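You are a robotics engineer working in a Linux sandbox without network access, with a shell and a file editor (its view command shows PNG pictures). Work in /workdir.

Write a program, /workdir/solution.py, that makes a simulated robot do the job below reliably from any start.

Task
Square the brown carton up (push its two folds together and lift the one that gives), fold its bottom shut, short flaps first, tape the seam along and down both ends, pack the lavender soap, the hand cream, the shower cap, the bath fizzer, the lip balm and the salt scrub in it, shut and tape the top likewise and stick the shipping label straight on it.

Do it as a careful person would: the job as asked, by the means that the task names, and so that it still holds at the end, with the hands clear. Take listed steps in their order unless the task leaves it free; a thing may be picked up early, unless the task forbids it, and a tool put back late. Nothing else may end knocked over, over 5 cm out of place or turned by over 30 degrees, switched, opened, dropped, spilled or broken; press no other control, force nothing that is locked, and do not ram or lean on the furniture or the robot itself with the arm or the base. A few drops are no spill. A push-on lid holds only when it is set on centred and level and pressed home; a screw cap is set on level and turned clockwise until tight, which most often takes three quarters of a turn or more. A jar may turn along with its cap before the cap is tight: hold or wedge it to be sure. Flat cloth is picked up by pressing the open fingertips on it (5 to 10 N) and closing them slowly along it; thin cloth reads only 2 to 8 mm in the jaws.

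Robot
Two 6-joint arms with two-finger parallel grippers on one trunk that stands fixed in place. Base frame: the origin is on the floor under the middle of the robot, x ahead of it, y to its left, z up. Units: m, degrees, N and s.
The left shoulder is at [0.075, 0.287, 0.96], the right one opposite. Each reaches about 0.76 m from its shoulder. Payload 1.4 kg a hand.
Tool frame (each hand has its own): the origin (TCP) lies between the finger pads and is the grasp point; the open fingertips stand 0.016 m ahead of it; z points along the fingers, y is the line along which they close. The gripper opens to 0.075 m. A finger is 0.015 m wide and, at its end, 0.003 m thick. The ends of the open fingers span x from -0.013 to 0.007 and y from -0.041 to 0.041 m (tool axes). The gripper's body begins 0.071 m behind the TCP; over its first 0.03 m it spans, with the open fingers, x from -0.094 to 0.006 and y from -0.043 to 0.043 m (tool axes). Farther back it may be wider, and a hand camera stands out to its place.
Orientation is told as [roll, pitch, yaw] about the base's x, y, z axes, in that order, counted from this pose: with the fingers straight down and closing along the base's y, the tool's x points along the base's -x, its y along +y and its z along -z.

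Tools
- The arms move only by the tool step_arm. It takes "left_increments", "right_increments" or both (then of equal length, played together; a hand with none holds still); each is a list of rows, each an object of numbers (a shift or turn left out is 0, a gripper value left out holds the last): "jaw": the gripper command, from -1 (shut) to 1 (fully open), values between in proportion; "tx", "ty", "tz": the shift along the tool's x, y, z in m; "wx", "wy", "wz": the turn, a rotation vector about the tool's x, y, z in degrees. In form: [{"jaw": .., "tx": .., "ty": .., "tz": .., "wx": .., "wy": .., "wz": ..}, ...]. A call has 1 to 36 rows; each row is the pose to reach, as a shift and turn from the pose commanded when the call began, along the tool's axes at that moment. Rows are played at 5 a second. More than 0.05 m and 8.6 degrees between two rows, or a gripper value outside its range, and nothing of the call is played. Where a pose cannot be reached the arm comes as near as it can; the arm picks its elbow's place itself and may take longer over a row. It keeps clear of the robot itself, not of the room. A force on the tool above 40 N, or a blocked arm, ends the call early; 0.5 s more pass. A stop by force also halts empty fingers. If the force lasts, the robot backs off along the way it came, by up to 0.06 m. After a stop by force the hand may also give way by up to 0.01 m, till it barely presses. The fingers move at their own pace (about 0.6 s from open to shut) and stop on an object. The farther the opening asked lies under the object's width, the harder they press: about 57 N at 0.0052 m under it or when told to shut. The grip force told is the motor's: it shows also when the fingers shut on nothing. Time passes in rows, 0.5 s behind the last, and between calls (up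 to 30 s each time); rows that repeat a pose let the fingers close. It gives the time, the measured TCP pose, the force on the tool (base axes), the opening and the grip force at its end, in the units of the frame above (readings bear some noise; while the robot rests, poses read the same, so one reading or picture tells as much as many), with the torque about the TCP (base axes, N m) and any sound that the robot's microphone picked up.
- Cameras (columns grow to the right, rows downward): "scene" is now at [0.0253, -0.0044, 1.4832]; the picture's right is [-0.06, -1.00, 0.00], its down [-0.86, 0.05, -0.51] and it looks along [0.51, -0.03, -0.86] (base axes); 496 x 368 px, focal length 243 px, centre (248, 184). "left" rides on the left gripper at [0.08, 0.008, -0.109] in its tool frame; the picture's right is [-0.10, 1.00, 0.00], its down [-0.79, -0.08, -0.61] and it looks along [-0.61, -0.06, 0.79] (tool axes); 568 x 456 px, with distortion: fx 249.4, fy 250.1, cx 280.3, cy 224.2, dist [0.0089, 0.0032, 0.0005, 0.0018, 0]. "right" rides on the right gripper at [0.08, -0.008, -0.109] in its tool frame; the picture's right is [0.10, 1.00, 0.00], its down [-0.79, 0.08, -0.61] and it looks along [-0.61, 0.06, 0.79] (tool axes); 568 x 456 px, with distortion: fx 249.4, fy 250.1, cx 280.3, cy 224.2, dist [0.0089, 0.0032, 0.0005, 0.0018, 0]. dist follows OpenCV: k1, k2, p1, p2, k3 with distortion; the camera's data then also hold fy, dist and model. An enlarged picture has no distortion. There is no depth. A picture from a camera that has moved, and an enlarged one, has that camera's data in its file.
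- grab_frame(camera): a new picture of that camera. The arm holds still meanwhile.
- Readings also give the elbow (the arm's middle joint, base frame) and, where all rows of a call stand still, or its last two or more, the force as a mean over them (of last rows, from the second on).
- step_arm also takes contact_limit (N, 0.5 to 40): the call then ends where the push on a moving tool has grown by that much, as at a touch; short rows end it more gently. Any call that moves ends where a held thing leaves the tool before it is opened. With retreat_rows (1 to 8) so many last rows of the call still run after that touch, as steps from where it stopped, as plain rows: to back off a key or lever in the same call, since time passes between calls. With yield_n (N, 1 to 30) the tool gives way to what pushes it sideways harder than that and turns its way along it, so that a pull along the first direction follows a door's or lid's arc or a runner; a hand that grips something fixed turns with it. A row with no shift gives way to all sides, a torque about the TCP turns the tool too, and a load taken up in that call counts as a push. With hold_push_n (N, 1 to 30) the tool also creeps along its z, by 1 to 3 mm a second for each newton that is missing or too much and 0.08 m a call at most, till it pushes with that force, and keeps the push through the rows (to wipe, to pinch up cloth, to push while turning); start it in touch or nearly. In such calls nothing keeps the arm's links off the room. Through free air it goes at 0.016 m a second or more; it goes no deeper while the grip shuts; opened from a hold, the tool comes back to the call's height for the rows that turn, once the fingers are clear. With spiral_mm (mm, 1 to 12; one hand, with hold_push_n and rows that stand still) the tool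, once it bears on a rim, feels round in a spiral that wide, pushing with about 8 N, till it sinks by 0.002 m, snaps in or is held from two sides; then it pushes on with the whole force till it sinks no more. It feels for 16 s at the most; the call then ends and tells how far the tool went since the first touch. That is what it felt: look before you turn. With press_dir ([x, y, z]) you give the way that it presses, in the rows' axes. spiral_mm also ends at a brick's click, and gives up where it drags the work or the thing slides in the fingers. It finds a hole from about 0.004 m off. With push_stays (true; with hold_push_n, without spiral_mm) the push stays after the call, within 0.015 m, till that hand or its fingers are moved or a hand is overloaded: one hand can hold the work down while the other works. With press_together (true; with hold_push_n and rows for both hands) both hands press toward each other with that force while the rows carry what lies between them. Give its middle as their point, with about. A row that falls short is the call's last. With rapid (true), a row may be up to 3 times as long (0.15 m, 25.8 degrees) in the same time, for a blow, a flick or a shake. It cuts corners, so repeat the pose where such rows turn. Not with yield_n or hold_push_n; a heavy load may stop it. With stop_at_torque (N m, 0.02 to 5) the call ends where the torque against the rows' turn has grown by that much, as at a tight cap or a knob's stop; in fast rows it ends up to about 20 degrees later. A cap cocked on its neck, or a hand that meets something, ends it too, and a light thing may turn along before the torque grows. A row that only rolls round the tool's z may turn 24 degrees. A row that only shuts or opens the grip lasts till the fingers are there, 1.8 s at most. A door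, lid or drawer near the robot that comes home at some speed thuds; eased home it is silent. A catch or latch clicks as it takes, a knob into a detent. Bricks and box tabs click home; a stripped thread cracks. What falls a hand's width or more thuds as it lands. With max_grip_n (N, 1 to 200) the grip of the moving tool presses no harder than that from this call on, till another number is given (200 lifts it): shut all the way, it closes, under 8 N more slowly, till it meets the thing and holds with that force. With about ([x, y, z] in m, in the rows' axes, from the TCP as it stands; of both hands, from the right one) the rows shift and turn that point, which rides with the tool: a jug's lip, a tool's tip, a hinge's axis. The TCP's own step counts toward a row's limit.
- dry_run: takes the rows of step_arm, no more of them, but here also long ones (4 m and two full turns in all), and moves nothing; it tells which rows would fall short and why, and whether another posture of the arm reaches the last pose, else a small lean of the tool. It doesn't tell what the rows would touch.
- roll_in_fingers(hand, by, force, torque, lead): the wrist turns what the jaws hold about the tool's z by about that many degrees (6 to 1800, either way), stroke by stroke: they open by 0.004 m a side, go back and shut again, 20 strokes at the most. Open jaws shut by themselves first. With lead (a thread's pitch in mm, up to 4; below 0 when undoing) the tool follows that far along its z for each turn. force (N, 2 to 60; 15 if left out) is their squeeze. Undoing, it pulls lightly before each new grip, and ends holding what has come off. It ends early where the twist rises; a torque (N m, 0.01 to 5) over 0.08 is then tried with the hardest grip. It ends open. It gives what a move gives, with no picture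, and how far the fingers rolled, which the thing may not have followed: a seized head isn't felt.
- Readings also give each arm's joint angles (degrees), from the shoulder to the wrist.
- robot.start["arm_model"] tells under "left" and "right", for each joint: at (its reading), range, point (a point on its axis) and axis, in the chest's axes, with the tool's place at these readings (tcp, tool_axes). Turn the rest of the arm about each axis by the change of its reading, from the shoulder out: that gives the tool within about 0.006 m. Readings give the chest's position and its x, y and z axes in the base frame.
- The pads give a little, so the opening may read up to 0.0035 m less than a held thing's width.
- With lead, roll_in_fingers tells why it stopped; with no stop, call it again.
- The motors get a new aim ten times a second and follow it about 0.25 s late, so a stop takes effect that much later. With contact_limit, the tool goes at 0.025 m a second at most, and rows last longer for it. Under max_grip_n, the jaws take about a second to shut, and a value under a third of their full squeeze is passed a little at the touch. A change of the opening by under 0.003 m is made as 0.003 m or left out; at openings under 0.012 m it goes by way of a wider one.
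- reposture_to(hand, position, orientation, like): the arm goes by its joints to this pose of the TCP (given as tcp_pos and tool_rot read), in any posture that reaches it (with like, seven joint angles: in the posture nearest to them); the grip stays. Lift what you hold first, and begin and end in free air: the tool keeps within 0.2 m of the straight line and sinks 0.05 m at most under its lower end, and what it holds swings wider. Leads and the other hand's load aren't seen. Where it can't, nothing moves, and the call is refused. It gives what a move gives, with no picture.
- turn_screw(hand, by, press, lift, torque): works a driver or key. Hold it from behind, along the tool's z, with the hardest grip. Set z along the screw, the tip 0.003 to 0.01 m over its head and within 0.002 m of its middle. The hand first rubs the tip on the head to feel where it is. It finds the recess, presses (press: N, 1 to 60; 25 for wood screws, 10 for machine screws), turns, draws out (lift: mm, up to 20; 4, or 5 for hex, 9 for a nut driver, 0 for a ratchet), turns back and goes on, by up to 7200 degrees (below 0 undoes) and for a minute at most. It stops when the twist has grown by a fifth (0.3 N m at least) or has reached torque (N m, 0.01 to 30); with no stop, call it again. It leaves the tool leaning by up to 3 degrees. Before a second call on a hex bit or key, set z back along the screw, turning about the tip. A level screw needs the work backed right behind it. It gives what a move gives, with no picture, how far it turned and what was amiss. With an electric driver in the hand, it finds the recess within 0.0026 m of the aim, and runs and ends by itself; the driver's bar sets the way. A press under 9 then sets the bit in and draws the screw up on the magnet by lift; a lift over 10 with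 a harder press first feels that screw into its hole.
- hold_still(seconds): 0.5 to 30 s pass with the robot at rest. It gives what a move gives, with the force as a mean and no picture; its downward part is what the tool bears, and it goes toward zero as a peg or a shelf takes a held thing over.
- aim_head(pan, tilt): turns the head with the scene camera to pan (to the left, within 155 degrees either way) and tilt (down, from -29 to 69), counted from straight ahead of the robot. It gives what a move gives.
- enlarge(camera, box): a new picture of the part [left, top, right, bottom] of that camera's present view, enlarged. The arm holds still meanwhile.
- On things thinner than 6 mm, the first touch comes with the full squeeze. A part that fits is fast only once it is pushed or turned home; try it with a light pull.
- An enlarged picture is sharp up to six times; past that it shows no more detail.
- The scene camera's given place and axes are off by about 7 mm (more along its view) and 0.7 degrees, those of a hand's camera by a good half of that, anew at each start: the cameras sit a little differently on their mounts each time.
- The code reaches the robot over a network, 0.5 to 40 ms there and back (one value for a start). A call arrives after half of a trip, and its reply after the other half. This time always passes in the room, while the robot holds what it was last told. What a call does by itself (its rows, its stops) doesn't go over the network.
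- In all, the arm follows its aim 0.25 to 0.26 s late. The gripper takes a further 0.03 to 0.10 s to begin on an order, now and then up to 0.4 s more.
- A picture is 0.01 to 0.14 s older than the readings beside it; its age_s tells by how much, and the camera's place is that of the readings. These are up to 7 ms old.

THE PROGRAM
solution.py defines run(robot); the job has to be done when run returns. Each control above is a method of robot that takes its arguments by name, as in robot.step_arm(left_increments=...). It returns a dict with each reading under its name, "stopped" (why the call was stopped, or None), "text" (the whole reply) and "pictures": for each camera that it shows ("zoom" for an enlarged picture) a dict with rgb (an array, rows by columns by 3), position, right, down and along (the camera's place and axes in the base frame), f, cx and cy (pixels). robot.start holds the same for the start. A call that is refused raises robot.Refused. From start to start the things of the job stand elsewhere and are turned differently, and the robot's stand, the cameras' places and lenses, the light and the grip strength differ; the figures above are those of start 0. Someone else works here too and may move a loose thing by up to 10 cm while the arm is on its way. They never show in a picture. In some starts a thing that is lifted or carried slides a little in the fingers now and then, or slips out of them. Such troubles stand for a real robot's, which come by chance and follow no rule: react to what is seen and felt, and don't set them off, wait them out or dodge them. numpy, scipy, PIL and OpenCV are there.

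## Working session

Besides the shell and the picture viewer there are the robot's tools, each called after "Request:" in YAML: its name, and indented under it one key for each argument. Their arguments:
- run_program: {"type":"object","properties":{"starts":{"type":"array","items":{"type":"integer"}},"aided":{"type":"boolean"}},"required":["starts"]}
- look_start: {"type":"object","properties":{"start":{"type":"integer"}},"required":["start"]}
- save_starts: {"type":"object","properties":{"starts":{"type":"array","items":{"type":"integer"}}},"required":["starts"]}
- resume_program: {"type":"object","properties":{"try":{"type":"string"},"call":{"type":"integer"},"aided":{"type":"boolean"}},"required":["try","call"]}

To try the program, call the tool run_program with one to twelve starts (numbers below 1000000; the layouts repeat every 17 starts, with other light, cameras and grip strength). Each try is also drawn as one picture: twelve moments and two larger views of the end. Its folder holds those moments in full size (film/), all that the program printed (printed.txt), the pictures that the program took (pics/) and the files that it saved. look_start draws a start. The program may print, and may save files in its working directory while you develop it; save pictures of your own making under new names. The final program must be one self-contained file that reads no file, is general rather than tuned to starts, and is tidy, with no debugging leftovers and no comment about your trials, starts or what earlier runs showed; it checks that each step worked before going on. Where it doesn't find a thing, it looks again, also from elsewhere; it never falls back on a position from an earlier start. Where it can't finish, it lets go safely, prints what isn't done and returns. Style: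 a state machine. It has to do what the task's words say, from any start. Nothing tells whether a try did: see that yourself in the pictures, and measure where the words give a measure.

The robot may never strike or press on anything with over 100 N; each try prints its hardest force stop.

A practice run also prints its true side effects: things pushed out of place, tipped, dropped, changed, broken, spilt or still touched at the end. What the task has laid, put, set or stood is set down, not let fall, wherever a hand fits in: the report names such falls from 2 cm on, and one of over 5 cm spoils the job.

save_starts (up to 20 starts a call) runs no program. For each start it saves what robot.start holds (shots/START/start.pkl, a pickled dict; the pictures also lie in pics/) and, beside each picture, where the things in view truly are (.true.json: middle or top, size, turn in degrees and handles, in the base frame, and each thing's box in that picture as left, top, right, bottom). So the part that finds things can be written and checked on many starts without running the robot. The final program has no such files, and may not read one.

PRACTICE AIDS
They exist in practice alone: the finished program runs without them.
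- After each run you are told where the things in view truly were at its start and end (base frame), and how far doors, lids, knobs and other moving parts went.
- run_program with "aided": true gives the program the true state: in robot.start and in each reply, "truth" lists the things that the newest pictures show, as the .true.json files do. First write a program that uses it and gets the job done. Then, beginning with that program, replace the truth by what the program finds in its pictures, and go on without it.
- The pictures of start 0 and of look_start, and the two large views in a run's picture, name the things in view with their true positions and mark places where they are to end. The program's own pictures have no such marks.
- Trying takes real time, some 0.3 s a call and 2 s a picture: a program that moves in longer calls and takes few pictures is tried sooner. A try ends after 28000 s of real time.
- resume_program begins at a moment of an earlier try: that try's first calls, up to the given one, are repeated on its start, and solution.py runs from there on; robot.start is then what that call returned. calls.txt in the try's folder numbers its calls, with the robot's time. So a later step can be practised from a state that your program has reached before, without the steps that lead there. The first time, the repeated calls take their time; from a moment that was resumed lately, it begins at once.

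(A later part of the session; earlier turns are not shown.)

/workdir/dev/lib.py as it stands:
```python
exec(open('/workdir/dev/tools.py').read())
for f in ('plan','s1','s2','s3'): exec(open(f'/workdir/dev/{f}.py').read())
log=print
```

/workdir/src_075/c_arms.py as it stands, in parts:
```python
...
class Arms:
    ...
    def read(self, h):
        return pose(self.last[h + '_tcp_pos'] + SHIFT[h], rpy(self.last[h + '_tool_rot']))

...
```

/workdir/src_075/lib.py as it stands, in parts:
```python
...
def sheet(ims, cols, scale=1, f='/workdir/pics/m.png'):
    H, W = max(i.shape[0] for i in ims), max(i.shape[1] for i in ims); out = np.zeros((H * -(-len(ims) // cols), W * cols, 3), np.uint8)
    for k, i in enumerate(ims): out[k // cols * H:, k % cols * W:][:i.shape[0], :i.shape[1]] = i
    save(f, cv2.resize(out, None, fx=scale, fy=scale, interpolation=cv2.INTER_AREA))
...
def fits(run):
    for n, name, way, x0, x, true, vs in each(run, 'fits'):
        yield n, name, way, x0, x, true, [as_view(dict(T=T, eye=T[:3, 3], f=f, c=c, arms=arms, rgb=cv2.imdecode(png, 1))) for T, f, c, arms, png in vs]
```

```bash
cd /workdir/src; cat k_tape.py n_label.py dev_rig.py x3.py mk.sh
```

```text
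# ------------------------------------------------------------------ taping

GUN_BALLS = np.array([(0, 0, z, 0.016) for z in (-0.015, 0.015)] + [(-0.04, 0.025, 0, 0.03)] + [(x, 0.032, 0, 0.02) for x in (-0.21, -0.245, -0.275)]
                     + [(*ROLL + 0.027 * V(cos(a), sin(a), 0), 0.032) for a in range(0, 360, 60)])
TO_TAPE, TO_TURN = (pose([x, 0.032, -0.003], spin(2, roll) @ DOWN) for x, roll in ((-0.18, 180), (-0.235, 0)))   # grips on the handle
LEG = 0.045                # how far the tape goes down each end


def gun_load(grasp):
    T = inv(grasp)
    return Load(np.c_[at(T, GUN_BALLS[:, :3]), GUN_BALLS[:, 3]], 0.42, at(T, [-0.11, 0.045, 0]), T[:3, 3])


def gun_place(g):
    """Where the gun can lie for both grips: the wrist does not turn far enough for the taping grip where it is kept."""
    home, hand = np.r_[at(g.gun.frame, ROLL)[:2], -55], hand_balls(0.05)
    tools = [('left', [pose(GUN_HALF * Z - ROLL) @ grasp], hand) for grasp in (TO_TAPE, TO_TURN)]
    body = GUN.points(V(0, 0, 0)[None])[0][0, ::6] - ROLL - TABLE * Z
    body = body[body[:, 0] > -0.06]

    def cost(rows):
        return crowding(g, g.gun, flat(*rows.T), body, tools, 0.04) + (((rows - home) / (0.3, 0.2, 80)) ** 2).sum(1)

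    return flat(*cheapest(cost, home, (0.04, 0.03, 10))[0]) @ pose(GUN_HALF * Z - ROLL)


def take_gun(g, grasp):
    g.travel('left', shifted(g.gun.frame @ grasp, 0.07 * Z), width=0.05)
    g.confirm(g.gun, 'left', 0.02)
    T = g.gun.frame @ grasp
    g.follow({'left': [shifted(T, 0.035 * Z), T]}, v=0.06)
    g.settle('left')
    g.grip('left', 0, rows=5)
    g.show('gun', ['left'], F=g.gun.frame)  # dev
    if not 0.012 < g.width('left') < 0.026:
        raise Trouble('the tape gun is not between the fingers')
    g.take('left', g.gun, gun_load(grasp), T)
    g.move({'left': shifted(T, 0.04 * Z)}, v=0.06)


def move_gun(g, goal):
    take_gun(g, TO_TURN)
    g.gun.x, g.load['left'].home = spot_of(goal), goal @ TO_TURN
    g.put_back('left')


def gun_pose(S, x, z, tilt):
    """The left tool with the gun over the seam and its roller at x, z; with no tilt the gun points straight down."""
    return S @ pose([x, 0, z], spin(1, tilt) @ np.column_stack([-Z, -X, Y])) @ TO_TAPE


def closing_place(g, rim):
    """Where the carton is best stood to be folded shut and taped."""
    near, O = V(0.39, 0.02, 32), pose()
    gun = np.r_[hand_balls(0.02), gun_load(TO_TAPE).balls]
    tools = [('left', [gun_pose(O, x, rim + z, tilt)], gun) for x, z, tilt in ((-0.145, -LEG, 0), (-0.11, 0.02, 0), (0.13, -LEG, 62), (0.16, -LEG, 33))]
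    tools += [('left', [bar(O, rim, up)], hand_balls(0)) for up in (0, 0.05)]
    body = Solid((-0.115, -0.08, 0), (0.115, 0.08, 0.075), step=0.025).points

    def cost(rows):
        return crowding(g, g.carton, flat(*rows.T), body, tools) + (((rows - near) / (0.07, 0.1, 14)) ** 2).sum(1)

    return flat(*cheapest(cost, near, (0.025, 0.035, 5))[0])


class Roller:
    """Leads the gun's roller over the faces of the carton; places are (x, z, tilt) in the carton's frame."""

    def __init__(self, g):
        self.g, self.S, self.free = g, g.carton.frame, np.zeros(6)

    def hover(self, *places):
        self.g.forget('left')
        self.g.bias['left'] = self.free
        self.g.move({'left': [gun_pose(self.S, *p) for p in places]}, v=0.05, w=25)
        self.g.settle('left', near=0.003)
        self.free = self.g.bias['left']
        self.g.show(('hover', places[-1]), F=self.g.carton.frame)  # dev

    def roll(self, places, normal, force, pull=1.0):
        g, n, ahead = self.g, self.S[:3, :3] @ V(normal[0], 0, normal[1]), self.S[:3, :3] @ V(normal[1], 0, -normal[0])
        for p in places:
            g.push['left'], g.drag['left'] = -force * n, pull * ahead
            g.follow({'left': gun_pose(self.S, *p)}, v=0.08, w=25, most=5)
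            g.show(np.round(p, 3), F=self.g.carton.frame)  # dev
            if abs(ahead @ g.error('left')) > 0.016:
                self.hover(*[p + off * V(*normal, 0) for off in (0.012, 0.002)])
                if abs(ahead @ g.error('left')) > 0.016:
                    raise Trouble('the roller is caught')

    def land(self, place, normal, force):
        """Presses on a face and takes the place where it is felt for the true one."""
        for share in (0.5, 1, 1):
            self.roll([place], normal, share * force, 0)
        n = self.S[:3, :3] @ V(normal[0], 0, normal[1])
        off = n @ self.g.error('left')
        if abs(off) > 0.018:
            raise Trouble('the roller does not meet the carton')
        self.S, self.g.bias['left'] = shifted(self.S, -off * n), self.free


def tape(g):
    """Lays tape up the near end, along the seam and down the far end, and cuts it."""
    rim, gun = g.carton.rim, Roller(g)
    end, top, low = HALF[0] + CARD + ROLLER, rim + CARD + ROLLER, rim + CARD - LEG - 0.005
    options = [[shifted(gun_pose(gun.S, -end - 0.022, low + up, 0), y * gun.S[:3, 1])] for y in (0.05, 0.035, 0.02, 0) for up in (0.02, 0.05)]
    g.travel('left', options[choose(g, 'left', options, hand=np.r_[hand_balls(0.02), g.load['left'].balls], cost=np.linspace(0, 0.5, 8))][0])
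    gun.hover((-end - 0.018, low, 0))
    gun.land((-end, low, 0), (-1, 0), 4)
    g.snap(at(gun.S, Z * rim))  # dev
    gun.roll([(-end, z, 0) for z in ((low + rim) / 2 - 0.008, rim - 0.018)], (-1, 0), 4)
    gun.roll([(-end, rim - 0.006, 0)], (-1, 0), 2.5)
    gun.hover((-end + 0.003, top, 0), (-0.108, top + 0.002, 0), (-0.092, top, 0))
    gun.land((-0.09, top - 0.001, 0), (0, 1), 4)
    gun.roll([(-0.076, top, 0)], (0, 1), 6, 0)
    g.snap(at(gun.S, Z * rim))  # dev
    step_aside(g)
    gun.roll([(x, top, a) for x, a in ((-0.04, 8), (-0.01, 19), (0.02, 30), (0.05, 42), (0.075, 52), (0.098, 62))], (0, 1), 6)
    gun.roll([(0.106, top, 62)], (0, 1), 2.5)
    gun.hover((end + 0.002, top - 0.003, 62), (end + 0.004, rim - 0.016, 62))
    gun.land((end, rim - 0.016, 62), (1, 0), 3)
    low = rim + CARD - LEG
    gun.roll([(end, z, 62) for z in (rim - 0.03, low, low)], (1, 0), 3)
    g.snap(at(gun.S, Z * rim))  # dev
    g.heard = ''
    for out, tilt in ((0.002, 50), (0.005, 40), (0.008, 33), (0.012, 26)):
        if 'snap' not in g.heard:
            gun.roll([(end + out, low, tilt)], (1, 0), 3)
    gun.hover((end + 0.035, low, 26), (end + 0.04, rim + 0.05, 35))
    if 'snap' not in g.heard:
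        gun.hover((end, rim + 0.09, 15))


def tape_holds(g):
    """Whether a strip, redder than the card beside it, runs down the near end and all along the seam."""
    S, top, view = g.carton.frame, g.carton.rim + CARD, g.close_up(g.carton)
    line = np.array([(x, 0, top) for x in np.linspace(-0.095, 0.095, 12)] + [(-HALF[0] - CARD, 0, top - down) for down in (0.012, 0.024)])
    strip, left, right = (view.colour(at(S, line + y * Y)) for y in (0, 0.052, -0.052))
    red, _, blue = (2 * strip / (left + right)).T
    log('   tape', (blue / red).round(2), red.round(2))  # dev
    return np.sum((blue > 0.75 * red) | (red < 0.6)) < 2


def step_aside(g):
    """The right hand leaves the seam to the roller and holds the carton down beside it."""
    S, rim = g.carton.frame, g.carton.rim
    lane = [block(S, (-0.3, -GUN_HALF, rim + 0.02), (0.4, 0.1, 0.6)), block(S, (-0.115, -0.08, 0), (0.115, 0.08, rim))]
    now = g.aim['right'][:3, :3]
    options = [[tip(at(S, [0.01, -0.058, rim + 0.008]), R)] for R in POSTURES]
    T = options[choose(g, 'right', options, [lane], cost=(3 - (POSTURES * now).sum((1, 2))) / 2)][0]
    g.relax('right')
    g.move({'right': shifted(g.aim['right'], 0.025 * Z)}, v=0.06)
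    g.move({'right': shifted(T, 0.025 * Z)}, v=0.1, width={'right': 0})
    g.follow({'right': shifted(T, 0.006 * Z)}, v=0.05)
    g.push['right'] = -15 * Z
    g.follow({'right': [T, T]}, v=0.04)
# --------------------------------------------------------------- labelling

LABEL = V(0.057, 0.038)    # half its length and width; its frame has x from the free end to the end on the feeder
BITE = 0.016               # how much of it the fingers hold


def label_tool(x, z, pitch=36):
    """The left tool with one finger over and one under a label, its tips at x, z."""
    return tip([x, 0, z], axes([cos(pitch), 0, -sin(pitch)], y=Z))


def peel_label(g):
    """Pinches the label's free end and draws it off the feeder."""
    def path(pitch):
        F, T = g.feeder.frame @ pose(0.076 * Z), label_tool(BITE - LABEL[0], -0.002, pitch)
        return [F @ shifted(T, V(x, 0, z)) for x, z in ((-0.05, 0), (0, 0), (-0.005, 0.012), (-0.02, 0.03), (-0.05, 0.06), (-0.08, 0.1))]

    pitches = V(36, 30, 42)
    pitch = pitches[choose(g, 'left', [path(p) for p in pitches], width=0.026, cost=V(0, 0.1, 0.1), but=g.feeder)]
    g.travel('left', path(pitch)[0], width=0.026)
    g.confirm(g.feeder, 'left', 0.015)
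    way = path(pitch)
    g.settle('left')
    g.follow({'left': [blend(way[0], way[1], 0.6), way[1]]}, v=0.05)
    g.grip('left', 0, rows=5)
    g.show('label', ['left'], F=g.feeder.frame); g.snap(tip_of(way[1]), 4)  # dev
    g.move({'left': way[2:]}, v=0.05)
    g.snap(tip_of(way[-1]), 3)  # dev


def lay_label(g):
    """Sets the label's far end on the carton beside the seam, lays the rest down from there, and draws the fingers off."""
    P, free = g.carton.frame @ pose([0, 0.034, RIM + CARD]), 2 * LABEL[0] - BITE + 0.002
    way = [P @ label_tool(LABEL[0] - np.sqrt(free ** 2 - z * z), z) for z in (0.068, 0.05, 0.03, 0.015, 0.009)]
    g.travel('left', shifted(way[0], 0.04 * Z))
    g.follow({'left': [shifted(way[0], 0.02 * Z), way[0]]}, v=0.05)
    g.settle('left')
    g.snap(P[:3, 3], 3)  # dev
    g.follow({'left': way[1:]}, v=0.04)
    g.show('laid', ['left'], F=P); g.snap(P[:3, 3], 3)  # dev
    g.grip('left', 0.008)
    g.move({'left': [P @ label_tool(-0.07, 0.011), P @ label_tool(-0.095, 0.05)]}, v=0.04)
    g.snap(P[:3, 3], 3)  # dev


def rub_label(g):
    """Two fingertips of the left hand wipe the label down, from its far end."""
    P = g.carton.frame @ pose([0, 0.034, RIM + CARD])
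    for width in (0.016, 0.05):
        options = [[P @ tip([x, 0, 0], spin(2, way) @ leaning(0, pitch)) for x in (0.045, 0.015, -0.015, -0.05)] for way in (0, -20, -40) for pitch in (20, 30, 40)]
        path = options[choose(g, 'left', options, width=width, cost=np.repeat([0, 0.1, 0.3], 3))]
        g.travel('left', shifted(path[0], 0.025 * Z), width=width)
        g.follow({'left': shifted(path[0], 0.006 * Z)}, v=0.05)
        g.push['left'] = -6 * Z
        g.follow({'left': path[:1] + path}, v=0.04, most=4)
        g.show('rubbed', ['left'], F=P)  # dev
        g.relax('left')
        g.move({'left': shifted(g.aim['left'], 0.03 * Z)}, v=0.08)


import pickle, os, time, sys, glob
np.set_printoptions(precision=4, suppress=True, linewidth=170)
def log(*a):
    with open('log.txt', 'a') as f: print(*a, file=f)
def each(run, name):
    with open(f'/workdir/runs/{run}/{name}.pkl', 'rb') as f:
        while True:
            try: yield pickle.load(f)
            except EOFError: return
def cam_pose(pic): return pose(pic['position'], np.column_stack([pic['right'], pic['down'], pic['along']]))
def mm(p): return (np.asarray(p) * 1000).round().astype(int)
def true_carton(T, way):
    T = {t['name'][13:]: t for t in T if t['name'].startswith('brown carton')}
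    def now(n, d=0): return T[n]['now'] if n in T else d
    th = now('left wall', now('right wall', 180 - now('back wall', 90))); c = T.get('')
    if way == SIDEWAYS: return None
    order = {STANDING: 'left front right back', UPRIGHT: 'right front left back', LYING: 'left back right front'}[way].split()
    ends = ('top', 'bottom') if way == UPRIGHT else ('bottom', 'top')
    fl = [now(f'{n} {e} flap', np.nan) for e in ends for n in order]
    if way == LYING: return V(*c['centre'][:2], c['yaw'] + 90, th, *fl) if c else None
    if way == UPRIGHT and 'inside' in T: return V(*T['inside']['top'][:2], wrap(T['inside']['yaw'] - 30, 180) + 30, 90, *fl)
    if not c: return None
    R = turn(Z, c['yaw'] + 180 * (way == STANDING)); return V(*(V(*c['centre'][:2]) + (R @ V(-0.075 * cos(th), -0.075 * sin(th) - 0.00175, 0))[:2]), wrap(c['yaw'] + 180 * (way == STANDING)), th, *fl)
def truths(T):
    out = {}
    if 'red tape gun' in T: t = T['red tape gun']; out['tape gun'] = spot_of(flat(*t['centre'][:2], t['yaw']) @ pose([0.1393, -0.05, 0]))
    if 'shipping label' in T: t = T['shipping label']; out['label feeder'] = V(*t['centre'][:2], t['yaw'] + 90)
    if 'gift tray' in T: t = T['gift tray']; out['tray'] = V(*t['centre'][:2], t['yaw'])
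    if 'carton leaflet' in T: t = T['carton leaflet']; out['leaflet'] = spot_of(flat(*t['centre'][:2], t['yaw'] + 90) @ pose([-.0965, 0, 0]))
    for good in GOODS:
        if good[0] in T: t = T[good[0]]; out[good[0]] = V(*t['centre'][:2], t['yaw'])
    return out
def brief(x): return ' '.join(f'{v:.0f}' for v in (*x[:2] * 1000, *x[2:8]))
class Dev(Bench):
    strict, snaps, stop_at = True, True, ()
    def __init__(self, robot):
        self.n = 0; self.fresh = []; super().__init__(robot)
    def call(self, name, **kw):
        r = super().call(name, **kw); self.n += 1
        if 'truth' in r and r['pictures']: self.fresh = r['truth']
        if name == 'step_arm':
            extra = [l for l in r['text'].split('\n') if not l.startswith(('t:', 'stops so far', 'left_', 'right_', 'chest', 'head', 'left joints', 'right joints'))]
            if extra: log('   call', self.n, '|', ' / '.join(extra).replace("the force on the tool changed by as much as was asked; the commanded pose now lies on the row's line, as far along as the tool got", 'CONTACT')[:300])
        return r
    def everything(self): return [self.carton, self.gun, self.feeder, self.tray, self.leaflet]
    def enter(self, job, state):
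        log(f'== {state} call {self.n} t {self.last.get("t", 0):.0f} cpu {time.process_time():.0f}')
        d = {k: getattr(self, k) for k in ('bias', 'push', 'drag', 'sent', 'aim', 'n', 'edge')}
        d.update(stamp=stamp(self.last), state=state, SHIFT=SHIFT, ZERO=ZERO, mount=self.eyes.mount, whole={k: v for k, v in self.eyes.whole.__dict__.items() if k not in ('nearest', 'tints')}, way=self.carton.way, taped=self.carton.taped,
                 x={t.name: t.x for t in self.everything() + self.goods}, things=[t.name for t in self.things], job={k: v for k, v in job.__dict__.items() if k != 'g'})
        with open('states.pkl', 'ab') as f: pickle.dump(d, f)
        if state in self.stop_at: raise SystemExit
    def restore(self, job, d):
        self.__dict__.update({k: d[k] for k in ('bias', 'push', 'drag', 'sent', 'aim', 'n', 'edge')}); SHIFT.update(d['SHIFT']); ZERO.update(d['ZERO'])
        self.eyes.mount = d['mount']; self.eyes.whole = View.__new__(View); self.eyes.whole.__dict__.update(d['whole']); self.carton.shape = CARTON[d['way']]; self.carton.taped = d.get('taped', set())
        self.goods = [t for t in self.goods if t.name in d['x']]
        for t in self.everything() + self.goods: t.x = d['x'][t.name]
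        self.things = [t for t in self.everything() + self.goods if t.name in d['things']]; job.__dict__.update(d['job'])
    def report(self, thing, fits, views):
        ev, mean, count, shape, x = max(fits, key=lambda f: f[0])
        true = true_carton(self.fresh, CARTON.index(shape)) if thing is self.carton else truths({t['name']: t for t in self.fresh}).get(thing.name)
        log(f'      [{self.n}] see {thing.name}: {brief(x)} r{mean:.2f} n{count}', *[f'({f[0]:.0f})' for f in fits if len(fits) > 1], '' if true is None else '| true ' + brief(true))
        with open('fits.pkl', 'ab') as f: pickle.dump((self.n, thing.name, CARTON.index(shape) if thing is self.carton else None, thing.x, x, true, [(v.T, v.f, v.c, v.arms, cv2.imencode('.png', v.rgb)[1]) for v in views]), f)
    def show(self, tag='', hands=HANDS, F=None):
        out = []
        for h in hands:
            T = self.tcp(h); R = np.eye(3) if F is None else F[:3, :3].T; p = at(T, self.load[h].point); p = p if F is None else at(inv(F), p)
            out.append(f"{h[0]} {mm(p)} e{mm(-R @ self.error(h))} {gap(T, self.aim[h])[1]:.0f}d F{(R @ self.force(h)).round().astype(int)} w{self.width(h) * 1000:.0f}")
        log(f'[{self.n}] {tag}', ' | '.join(out))
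    def snap(self, p, times=2.5):
        if not self.snaps: return
        u, v = self.eyes.whole.pixel(p); H, W = self.eyes.whole.rgb.shape[:2]; a, b = W / times / 2, H / times / 2
        u = np.clip(u, a, W - a); v = np.clip(v, b, H - b)
        self.call('enlarge', camera='scene', box=[int(u - a), int(v - b), int(u + a), int(v + b)])
        true = true_carton(self.fresh, self.carton.way); log(f'      [{self.n}] snap', '' if true is None else brief(true))
def check(h, Ts, blocks=(), width=0.0, other=None, tag=''):
    Q, room = ik(h, np.array(Ts))
    log('   check', tag, h, 'room', room.round(), 'apart', mm(clearance(*balls(h, Q, hand_balls(width)), [], other)) if other is not None else '')
def resumed(robot):
    """The saved state that fits robot.start, if this is a resumed try."""
    if robot.start['t'] < 1: return None
    for f in sorted(glob.glob('/workdir/runs/*/states.pkl'))[::-1]:
        for d in each(f.split('/')[-2], 'states'):
            if 'stamp' in d and np.allclose(d['stamp'], stamp(robot.start), atol=2e-4): return d
    raise RuntimeError('no state')
def stamp(r): return np.r_[r['left_tcp_pos'], r['right_tcp_pos']]
def run(robot):
    d = resumed(robot)
    if d: Eyes.__init__ = lambda self, g: setattr(self, 'g', g)
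    g = Dev(robot); job = Job(g)
    if d: g.restore(job, d)
    try: trial(g, job)
    except SystemExit: pass
def trial(g, job):
    g.strict = False; job.TRIES = 2
    job.run()
#!/bin/bash
cd /workdir/src; cat [a-z]_*.py dev_rig.py "$@" > /workdir/solution.py; python3 -c "import ast;ast.parse(open('/workdir/solution.py').read())"
```

```bash
cd /workdir; cat runs/075_start6/printed.txt; grep -n "==\|TROUBLE" runs/075_start6/log.txt; awk '/== tape/{f=1} f' runs/075_start6/log.txt | cut -c1-260 | head -70; ls runs/075_start6 runs/075_start6/film
```

```text
Trouble with taping the seam: stopped in row 19 (left hand): the held thing left the tool; the commanded pose is now the measured one
Trouble while starting afresh: the tape gun is not to be found
Trouble while starting afresh: the tape gun is not to be found
Trouble with taping the seam: a pose is out of reach of the left arm
Trouble while starting afresh: the tape gun is not to be found
Trouble while starting afresh: the tape gun is not to be found
Not done: taping the seam, and all that comes after it.
1:== calibrate call 2 t 1 cpu 0
5:== survey call 45 t 61 cpu 9
29:== lay_out call 68 t 61 cpu 24
38:== lay_out call 82 t 104 cpu 30
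40:== square call 82 t 104 cpu 30
64:== overbend call 119 t 142 cpu 31
72:== stand call 140 t 168 cpu 32
82:== ready_gun call 161 t 194 cpu 35
85:== near_flap call 177 t 215 cpu 36
105:== far_flap call 216 t 268 cpu 45
125:== right_flap call 251 t 311 cpu 54
136:== left_flap call 280 t 358 cpu 59
144:== tape call 300 t 385 cpu 62
156:TROUBLE tape stopped in row 19 (left hand): the held thing left the tool; the commanded pose is now the measured one
180:TROUBLE recover review the tape gun is not to be found
201:TROUBLE recover review the tape gun is not to be found
202:== tape call 375 t 496 cpu 95
210:TROUBLE tape a pose is out of reach of the left arm
233:TROUBLE recover review the tape gun is not to be found
254:TROUBLE recover review the tape gun is not to be found
== tape call 300 t 385 cpu 62
   choose shut_long right 29 room 30 clear 19 apart 32
   trace left 0.0 60/36 60/35 61/34 61/32 61/28 60/24 59/20
[305] shut l [-46  20 184] e[ 4 -1  2] 1d F[-3  0 -6] w0 | r [-276 -245  246] e[0 2 2] 0d F[0 1 0] w0
      [306] snap 418 21 31 88 90 90 90 34
[314] shut l [-47  21 184] e[3 0 2] 1d F[-2  1 -6] w0 | r [ 54   1 188] e[0 0 2] 0d F[  0   1 -15] w66
      [315] snap 417 22 31 88 90 90 90 90
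   choose back_off left 9 room 58 clear 20 apart 48
      [321] see tape gun: 530 291 -55 r0.87 n167 | true 531 292 -55
[324] gun l [-180   31  -20] e[ 0 -1 -1] 0d F[ 1  3 -1] w22
   choose tape left 0 room 23 clear 57 apart 60
   call 326 | stopped in row 19 (left hand): the held thing left the tool; the commanded pose is now the measured one
TROUBLE tape stopped in row 19 (left hand): the held thing left the tool; the commanded pose is now the measured one
[326]  l [420 268 891] e[0 0 0] 0d F[ 0  0 -5] w0 | r [465  62 944] e[ 3 13 18] 5d F[ 1 -1 -5] w66
   choose back_off right 0 room 40 clear 31 apart 60
      [331] see label feeder: 637 228 22 r0.86 n189 | true 640 229 21
      [332] see carton: 423 12 31 87 91 55 87 53 r0.76 n385 | true 421 13 31 90 nan nan nan nan
      [333] see tray: 442 -375 23 r0.77 n165 | true 443 -377 22
      [334] see leaflet: 805 -63 11 r0.86 n240 
      [335] see lavender soap: 429 -474 26 r0.93 n116 | true 429 -475 25
      [336] see hand cream: 411 -390 20 r0.91 n124 | true 411 -390 19
      [337] see salt scrub: 524 -429 0 r0.75 n67 | true 525 -432 22
      [338] see shower cap: 360 -320 26 r0.84 n97 | true 360 -319 25
      [339] see bath fizzer: 466 -275 20 r0.93 n87 | true 466 -276 19
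      [340] see lip balm: 505 -350 0 r0.65 n58 | true 506 -351 22
      [341] see lip balm: 505 -351 0 r0.68 n116 | true 506 -351 22
      [342] see tape gun: 547 291 -64 r0.05 n276 
      [343] see tape gun: 633 175 -78 r0.05 n366 
      [344] see tape gun: 547 712 -27 r0.20 n224 
      [345] see tape gun: 518 479 -9 r0.07 n272 
   choose look_from left 453 room 40 clear 60 apart 60
      [348] see tape gun: 674 713 -34 r0.16 n399 | true 486 271 137
      [349] see tape gun: 518 477 -10 r0.04 n470 
   choose look_from left 1230 room 52 clear 60 apart 60
      [352] see tape gun: 674 713 -34 r0.16 n399 | true 486 271 137
      [353] see tape gun: 518 477 -10 r0.04 n503 
TROUBLE recover review the tape gun is not to be found
      [354] see label feeder: 637 228 22 r0.86 n189 | true 640 229 21
      [355] see carton: 423 12 31 87 91 55 81 53 r0.74 n391 | true 421 13 31 90 nan nan nan nan
      [356] see tray: 442 -375 22 r0.77 n165 | true 443 -377 22
      [357] see leaflet: 805 -63 11 r0.86 n240 
      [358] see lavender soap: 429 -474 26 r0.93 n116 | true 429 -475 25
      [359] see hand cream: 411 -390 20 r0.91 n124 | true 411 -390 19
      [360] see salt scrub: 524 -429 0 r0.77 n67 | true 525 -432 22
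      [361] see shower cap: 360 -320 26 r0.85 n97 | true 360 -319 25
      [362] see bath fizzer: 466 -276 20 r0.94 n87 | true 466 -276 19
      [363] see lip balm: 505 -351 0 r0.70 n58 | true 506 -351 22
      [364] see tape gun: 537 451 9 r0.04 n271 
      [365] see tape gun: 600 570 -1 r0.12 n538 
      [366] see tape gun: 546 712 -27 r0.19 n224 
      [367] see tape gun: 518 476 -10 r0.06 n272 
   choose look_from left 453 room 40 clear 60 apart 60
      [370] see tape gun: 545 695 -28 r0.15 n284 | true 486 271 137
      [371] see tape gun: 518 476 -10 r0.04 n449 
   choose look_from left 1230 room 52 clear 60 apart 60
      [374] see tape gun: 676 712 -35 r0.15 n402 | true 486 271 137
      [375] see tape gun: 518 477 -10 r0.03 n520 
TROUBLE recover review the tape gun is not to be found
== tape call 375 t 496 cpu 95
   choose shut_long right 29 room 30 clear 19 apart 30
   trace left 0.0 58/42 59/39 59/36 59/32 58/28 58/24 57/19
[383] shut l [-48  20 184] e[ 2 -1  2] 1d F[-1 -1 -6] w0 | r [-554 -383  132] e[  51  -10 -112] 13d F[0 0 0] w66
      [384] snap 425 10 32 88 90 90 90 53
[392] shut l [-48  20 184] e[ 2 -1  2] 1d F[ 0  0 -8] w0 | r [ 54   6 194] e[0 5 8] 1d F[  2  -1 -12] w66
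      [393] snap 424 11 32 88 90 90 90 90
   choose back_off left 6 room 57 clear 19 apart 52
TROUBLE tape a pose is out of reach of the left arm
[396]  l [333  15 969] e[0 0 0] 0d F[0 0 1] w0 | r [465  43 934] e[-3  2  8] 1d F[ -1  -1 -16] w66
   choose back_off right 0 room 37 clear 23 apart 60
      [400] see label feeder: 637 228 21 r0.85 n189 | true 640 229 21
runs/075_start6:
cal.pkl
calls.txt
film
film.png
fits.pkl
log.txt
pics
printed.txt
solution.py
states.pkl

runs/075_start6/film:
00_0s.png
01_24s.png
02_52s.png
03_89s.png
04_116s.png
05_145s.png
06_184s.png
07_238s.png
08_298s.png
09_394s.png
10_496s.png
11_594s.png
```

View /workdir/runs/075_start6/film.png

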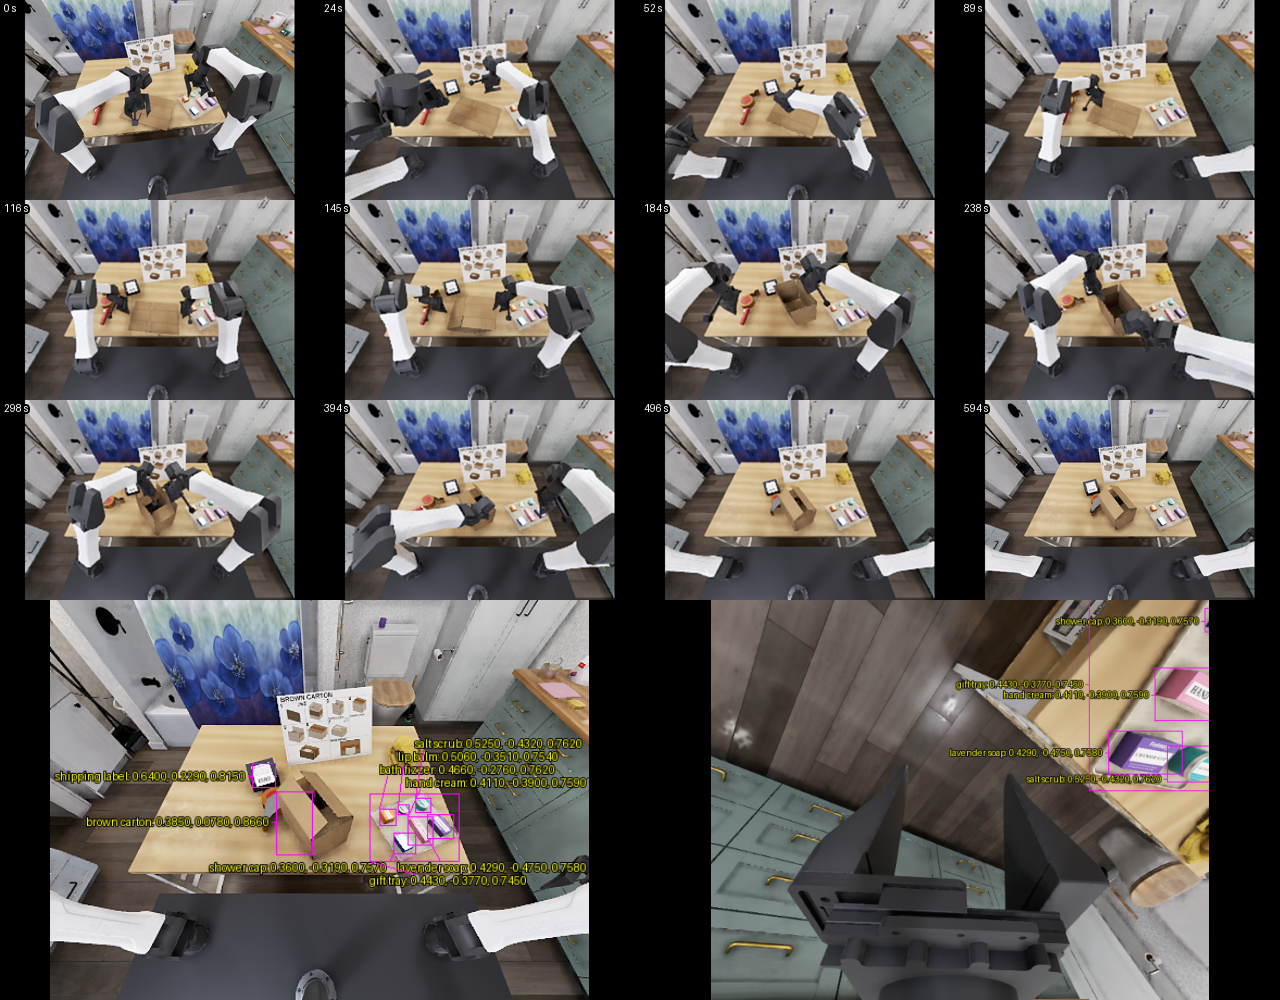

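```bash
cd /workdir; sed -n 318,335p runs/075_start6/calls.txt | cut -c1-300; ls runs/075_start6/pics | grep -v json | awk 'NR>300' | head -120 | tr '\n' ' '; cat src/lib.py
```

```text
318 411.1 s step_arm
319 419.3 s step_arm
320 420.0 s step_arm
321 420.0 s grab_frame
322 421.7 s step_arm
323 423.1 s step_arm
324 424.6 s step_arm
325 425.9 s step_arm
326 431.8 s step_arm
327 434.6 s step_arm
328 439.9 s step_arm
329 443.7 s step_arm
330 444.4 s reposture_to
331 444.4 s enlarge
332 444.8 s enlarge
333 446.3 s enlarge
334 446.7 s enlarge
335 447.0 s enlarge
import glob, json
for f in sorted(glob.glob('/workdir/src/[a-z]_*.py')) + ['/workdir/src/dev_rig.py']: exec(open(f).read())
exec(open('/workdir/dev/tools.py').read().split('\n', 1)[1])
log = print
def as_view(d):
    v = View.__new__(View); v.__dict__.update(d); v.nearest = None; v.tints = {}; return v
def cal(run):
    views, shots, mount = pickle.load(open(f'/workdir/runs/{run}/cal.pkl', 'rb')); return [as_view(v) for v in views], shots, mount
def sheet(ims, cols, scale=1, f='/workdir/pics/m.png'):
    H, W = max(i.shape[0] for i in ims), max(i.shape[1] for i in ims); out = np.zeros((H * -(-len(ims) // cols), W * cols, 3), np.uint8)
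    for k, i in enumerate(ims): out[k // cols * H:, k % cols * W:][:i.shape[0], :i.shape[1]] = i
    save(f, cv2.resize(out, None, fx=scale, fy=scale, interpolation=cv2.INTER_AREA))
class FakeG:
    def correct(self, h, shift, zero): SHIFT[h] += shift; ZERO[h] += zero
def recal(run):
    for h in HANDS: SHIFT[h] *= 0; ZERO[h] *= 0
    views, shots, mount = cal(run); e = Eyes.__new__(Eyes); e.g = FakeG(); e.mount = mount; e.whole = as_view(views[0].__dict__); e.solve(views, shots)
    for v, T in zip(views, [e.whole.T] * 4 + [fk(h, q + ZERO[h]) @ e.mount[h] for h, q in shots]): v.T, v.eye = T, T[:3, 3]
    e.views = views; return e
def six(D): return f'{(D[:3,3]*1000).round(1)} {np.degrees(rotvec(D[:3,:3])).round(2)}'
def gauge(views,T):
    tr=truths(T); items=[]; names=[n for n in ('gun','carton','tray','feeder') if n in tr]
    for v in views:
        for n in names:
            shape,y=tr[n]; k=shape.visible(v,y,[tr[m] for m in names if m!=n]); k[::2]=False
            if k.sum()>20: items.append((v,*[a[0] for a in shape.points(y[None],k)]))
    rng=np.random.default_rng(0); g=np.zeros(6); w=V(*[.006]*3,*[.012]*3); C=pose([.45,.1,.75])
    for blur in np.geomspace(.01,.001,14):
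        rows=g+w*rng.normal(size=(250,6)); G=np.array([C@nudge(r)@inv(C) for r in rows]); RT=G[:,:3,:3].transpose(0,2,1)
        tot=sum(v.match(p@RT+G[:,None,:3,3],d@RT,blur).sum(1) for v,p,d in items); b=rows[np.argsort(-tot)[:20]]; g,w=b.mean(0),.7*b.std(0)+.4*w
    return C@nudge(g)@inv(C),six(nudge(g)),(tot.max()/sum(len(p) for _,p,_ in items)).round(2)

def survey(run):
    views, truth, head, mount, zero = pickle.load(open(f'/workdir/runs/{run}/survey.pkl', 'rb')); return [as_view(v) for v in views], truth
def overlay(view, *pairs, scale=2, crop=False):
    im = cv2.resize(view.rgb, None, fx=scale, fy=scale, interpolation=cv2.INTER_CUBIC); allp = []
    for shape, x in pairs:
        seen = shape.visible(view, V(*x)); P, D = shape.points(V(*x)[None], seen)
        if not seen.any(): continue
        for p, m in zip((view.pixel(P[0]) + .5) * scale - .5, view.match(P, D, 0)[0]):
            cv2.circle(im, tuple((p * 8).round().astype(int)), 9, (0, 255, 0) if m > .3 else (255, 0, 255), -1, cv2.LINE_AA, 3); allp.append(p)
    if crop and allp:
        lo, hi = np.maximum(np.min(allp, 0) - 25, 0).astype(int), (np.max(allp, 0) + 25).astype(int); im = im[lo[1]:hi[1], lo[0]:hi[0]]
    return np.ascontiguousarray(im)
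def survey2(run):
    vs, T, hs, G, c = pickle.load(open(f'/workdir/runs/{run}/survey2.pkl', 'rb')); return [as_view(v) for v in vs], T, [as_view(v) for v in hs], G
def best_views(views, shape, x, n):
    return sorted(views, key=lambda v: -shape.visible(v, x).sum() / np.linalg.norm(v.eye - V(*x[:2], TABLE)))[:n]
HEAD11 = nudge(np.r_[V(10.7, -9, 15.7) / 1000, np.radians([-.73, .52, -.14])])
def old_views(run):
    tr = [(n, T) for n, k, T in each(run, 'truth') if k == 'enlarge']; fs = sorted(glob.glob(f'/workdir/runs/{run}/pics/*zoom.png'))[-len(tr):]
    st = {d['n']: d for d in each(run, 'states')} if os.path.exists(f'/workdir/runs/{run}/states.pkl') else {}
    for (n, T), f in zip(tr, fs):
        pic = load(f); arms = np.zeros((0, 3)), np.zeros(0)
        if n - 1 in st: arms = [np.concatenate(p) for p in zip(*[swept(h, [shifted(st[n - 1]['aim'][h], V(.01, -.002, .004))], hand_balls(.03)) for h in HANDS])]
        yield n, View(pic, given_pose(pic) @ HEAD11, arms), T
def fits(run):
    for n, name, way, x0, x, true, vs in each(run, 'fits'):
        yield n, name, way, x0, x, true, [as_view(dict(T=T, eye=T[:3, 3], f=f, c=c, arms=arms, rgb=cv2.imdecode(png, 1))) for T, f, c, arms, png in vs]
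```

```bash
cd /workdir; ls runs/075_start6/pics | grep png | tail -150 | tr '\n' ' '; cat > /tmp/v.py <<'E'
exec(open('/workdir/src/lib.py').read())
ims=[]
for n,name,way,x0,x,true,vs in fits('075_start6'):
    if n in (321,348,352): ims.append(vs[0].rgb)
    if n in (343,): ims.append(vs[-1].rgb)
sheet(ims,2,1)
E
python3 /tmp/v.py
```

```text
026_right.png 029_left.png 030_right.png 032_left.png 033_right.png 036_left.png 037_right.png 040_left.png 041_right.png 043_left.png 044_right.png 047_left.png 048_right.png 051_left.png 052_right.png 054_zoom.png 056_zoom.png 057_zoom.png 058_zoom.png 059_zoom.png 060_zoom.png 061_zoom.png 063_zoom.png 064_zoom.png 065_zoom.png 066_zoom.png 067_zoom.png 068_zoom.png 069_zoom.png 070_zoom.png 072_zoom.png 073_zoom.png 074_zoom.png 075_zoom.png 076_zoom.png 077_zoom.png 078_zoom.png 079_zoom.png 083_zoom.png 095_zoom.png 096_zoom.png 100_zoom.png 118_zoom.png 122_zoom.png 127_zoom.png 134_zoom.png 138_zoom.png 150_zoom.png 156_zoom.png 162_zoom.png 165_zoom.png 171_zoom.png 180_zoom.png 186_zoom.png 188_left.png 206_zoom.png 215_zoom.png 228_zoom.png 238_zoom.png 246_zoom.png 248_zoom.png 258_zoom.png 267_zoom.png 276_zoom.png 283_zoom.png 290_zoom.png 306_zoom.png 310_zoom.png 315_zoom.png 328_zoom.png 332_zoom.png 336_zoom.png 343_zoom.png 352_zoom.png 359_left.png 370_zoom.png 371_zoom.png 372_zoom.png 373_zoom.png 374_zoom.png 375_zoom.png 376_zoom.png 377_zoom.png 378_zoom.png 379_zoom.png 380_zoom.png 381_zoom.png 382_zoom.png 383_zoom.png 384_zoom.png 386_left.png 388_zoom.png 390_left.png 393_zoom.png 394_zoom.png 395_zoom.png 396_zoom.png 397_zoom.png 398_zoom.png 399_zoom.png 400_zoom.png 401_zoom.png 402_zoom.png 403_zoom.png 404_zoom.png 405_zoom.png 406_zoom.png 407_zoom.png 409_left.png 411_zoom.png 413_left.png 416_zoom.png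 425_zoom.png 435_zoom.png 442_zoom.png 443_zoom.png 444_zoom.png 445_zoom.png 446_zoom.png 447_zoom.png 448_zoom.png 449_zoom.png 450_zoom.png 451_zoom.png 452_zoom.png 453_zoom.png 454_zoom.png 455_zoom.png 458_left.png 460_zoom.png 462_left.png 464_zoom.png 465_zoom.png 466_zoom.png 467_zoom.png 468_zoom.png 469_zoom.png 470_zoom.png 471_zoom.png 472_zoom.png 473_zoom.png 474_zoom.png 475_zoom.png 476_zoom.png 477_zoom.png 478_zoom.png 480_left.png 483_zoom.png 485_left.png 487_zoom.png 
```

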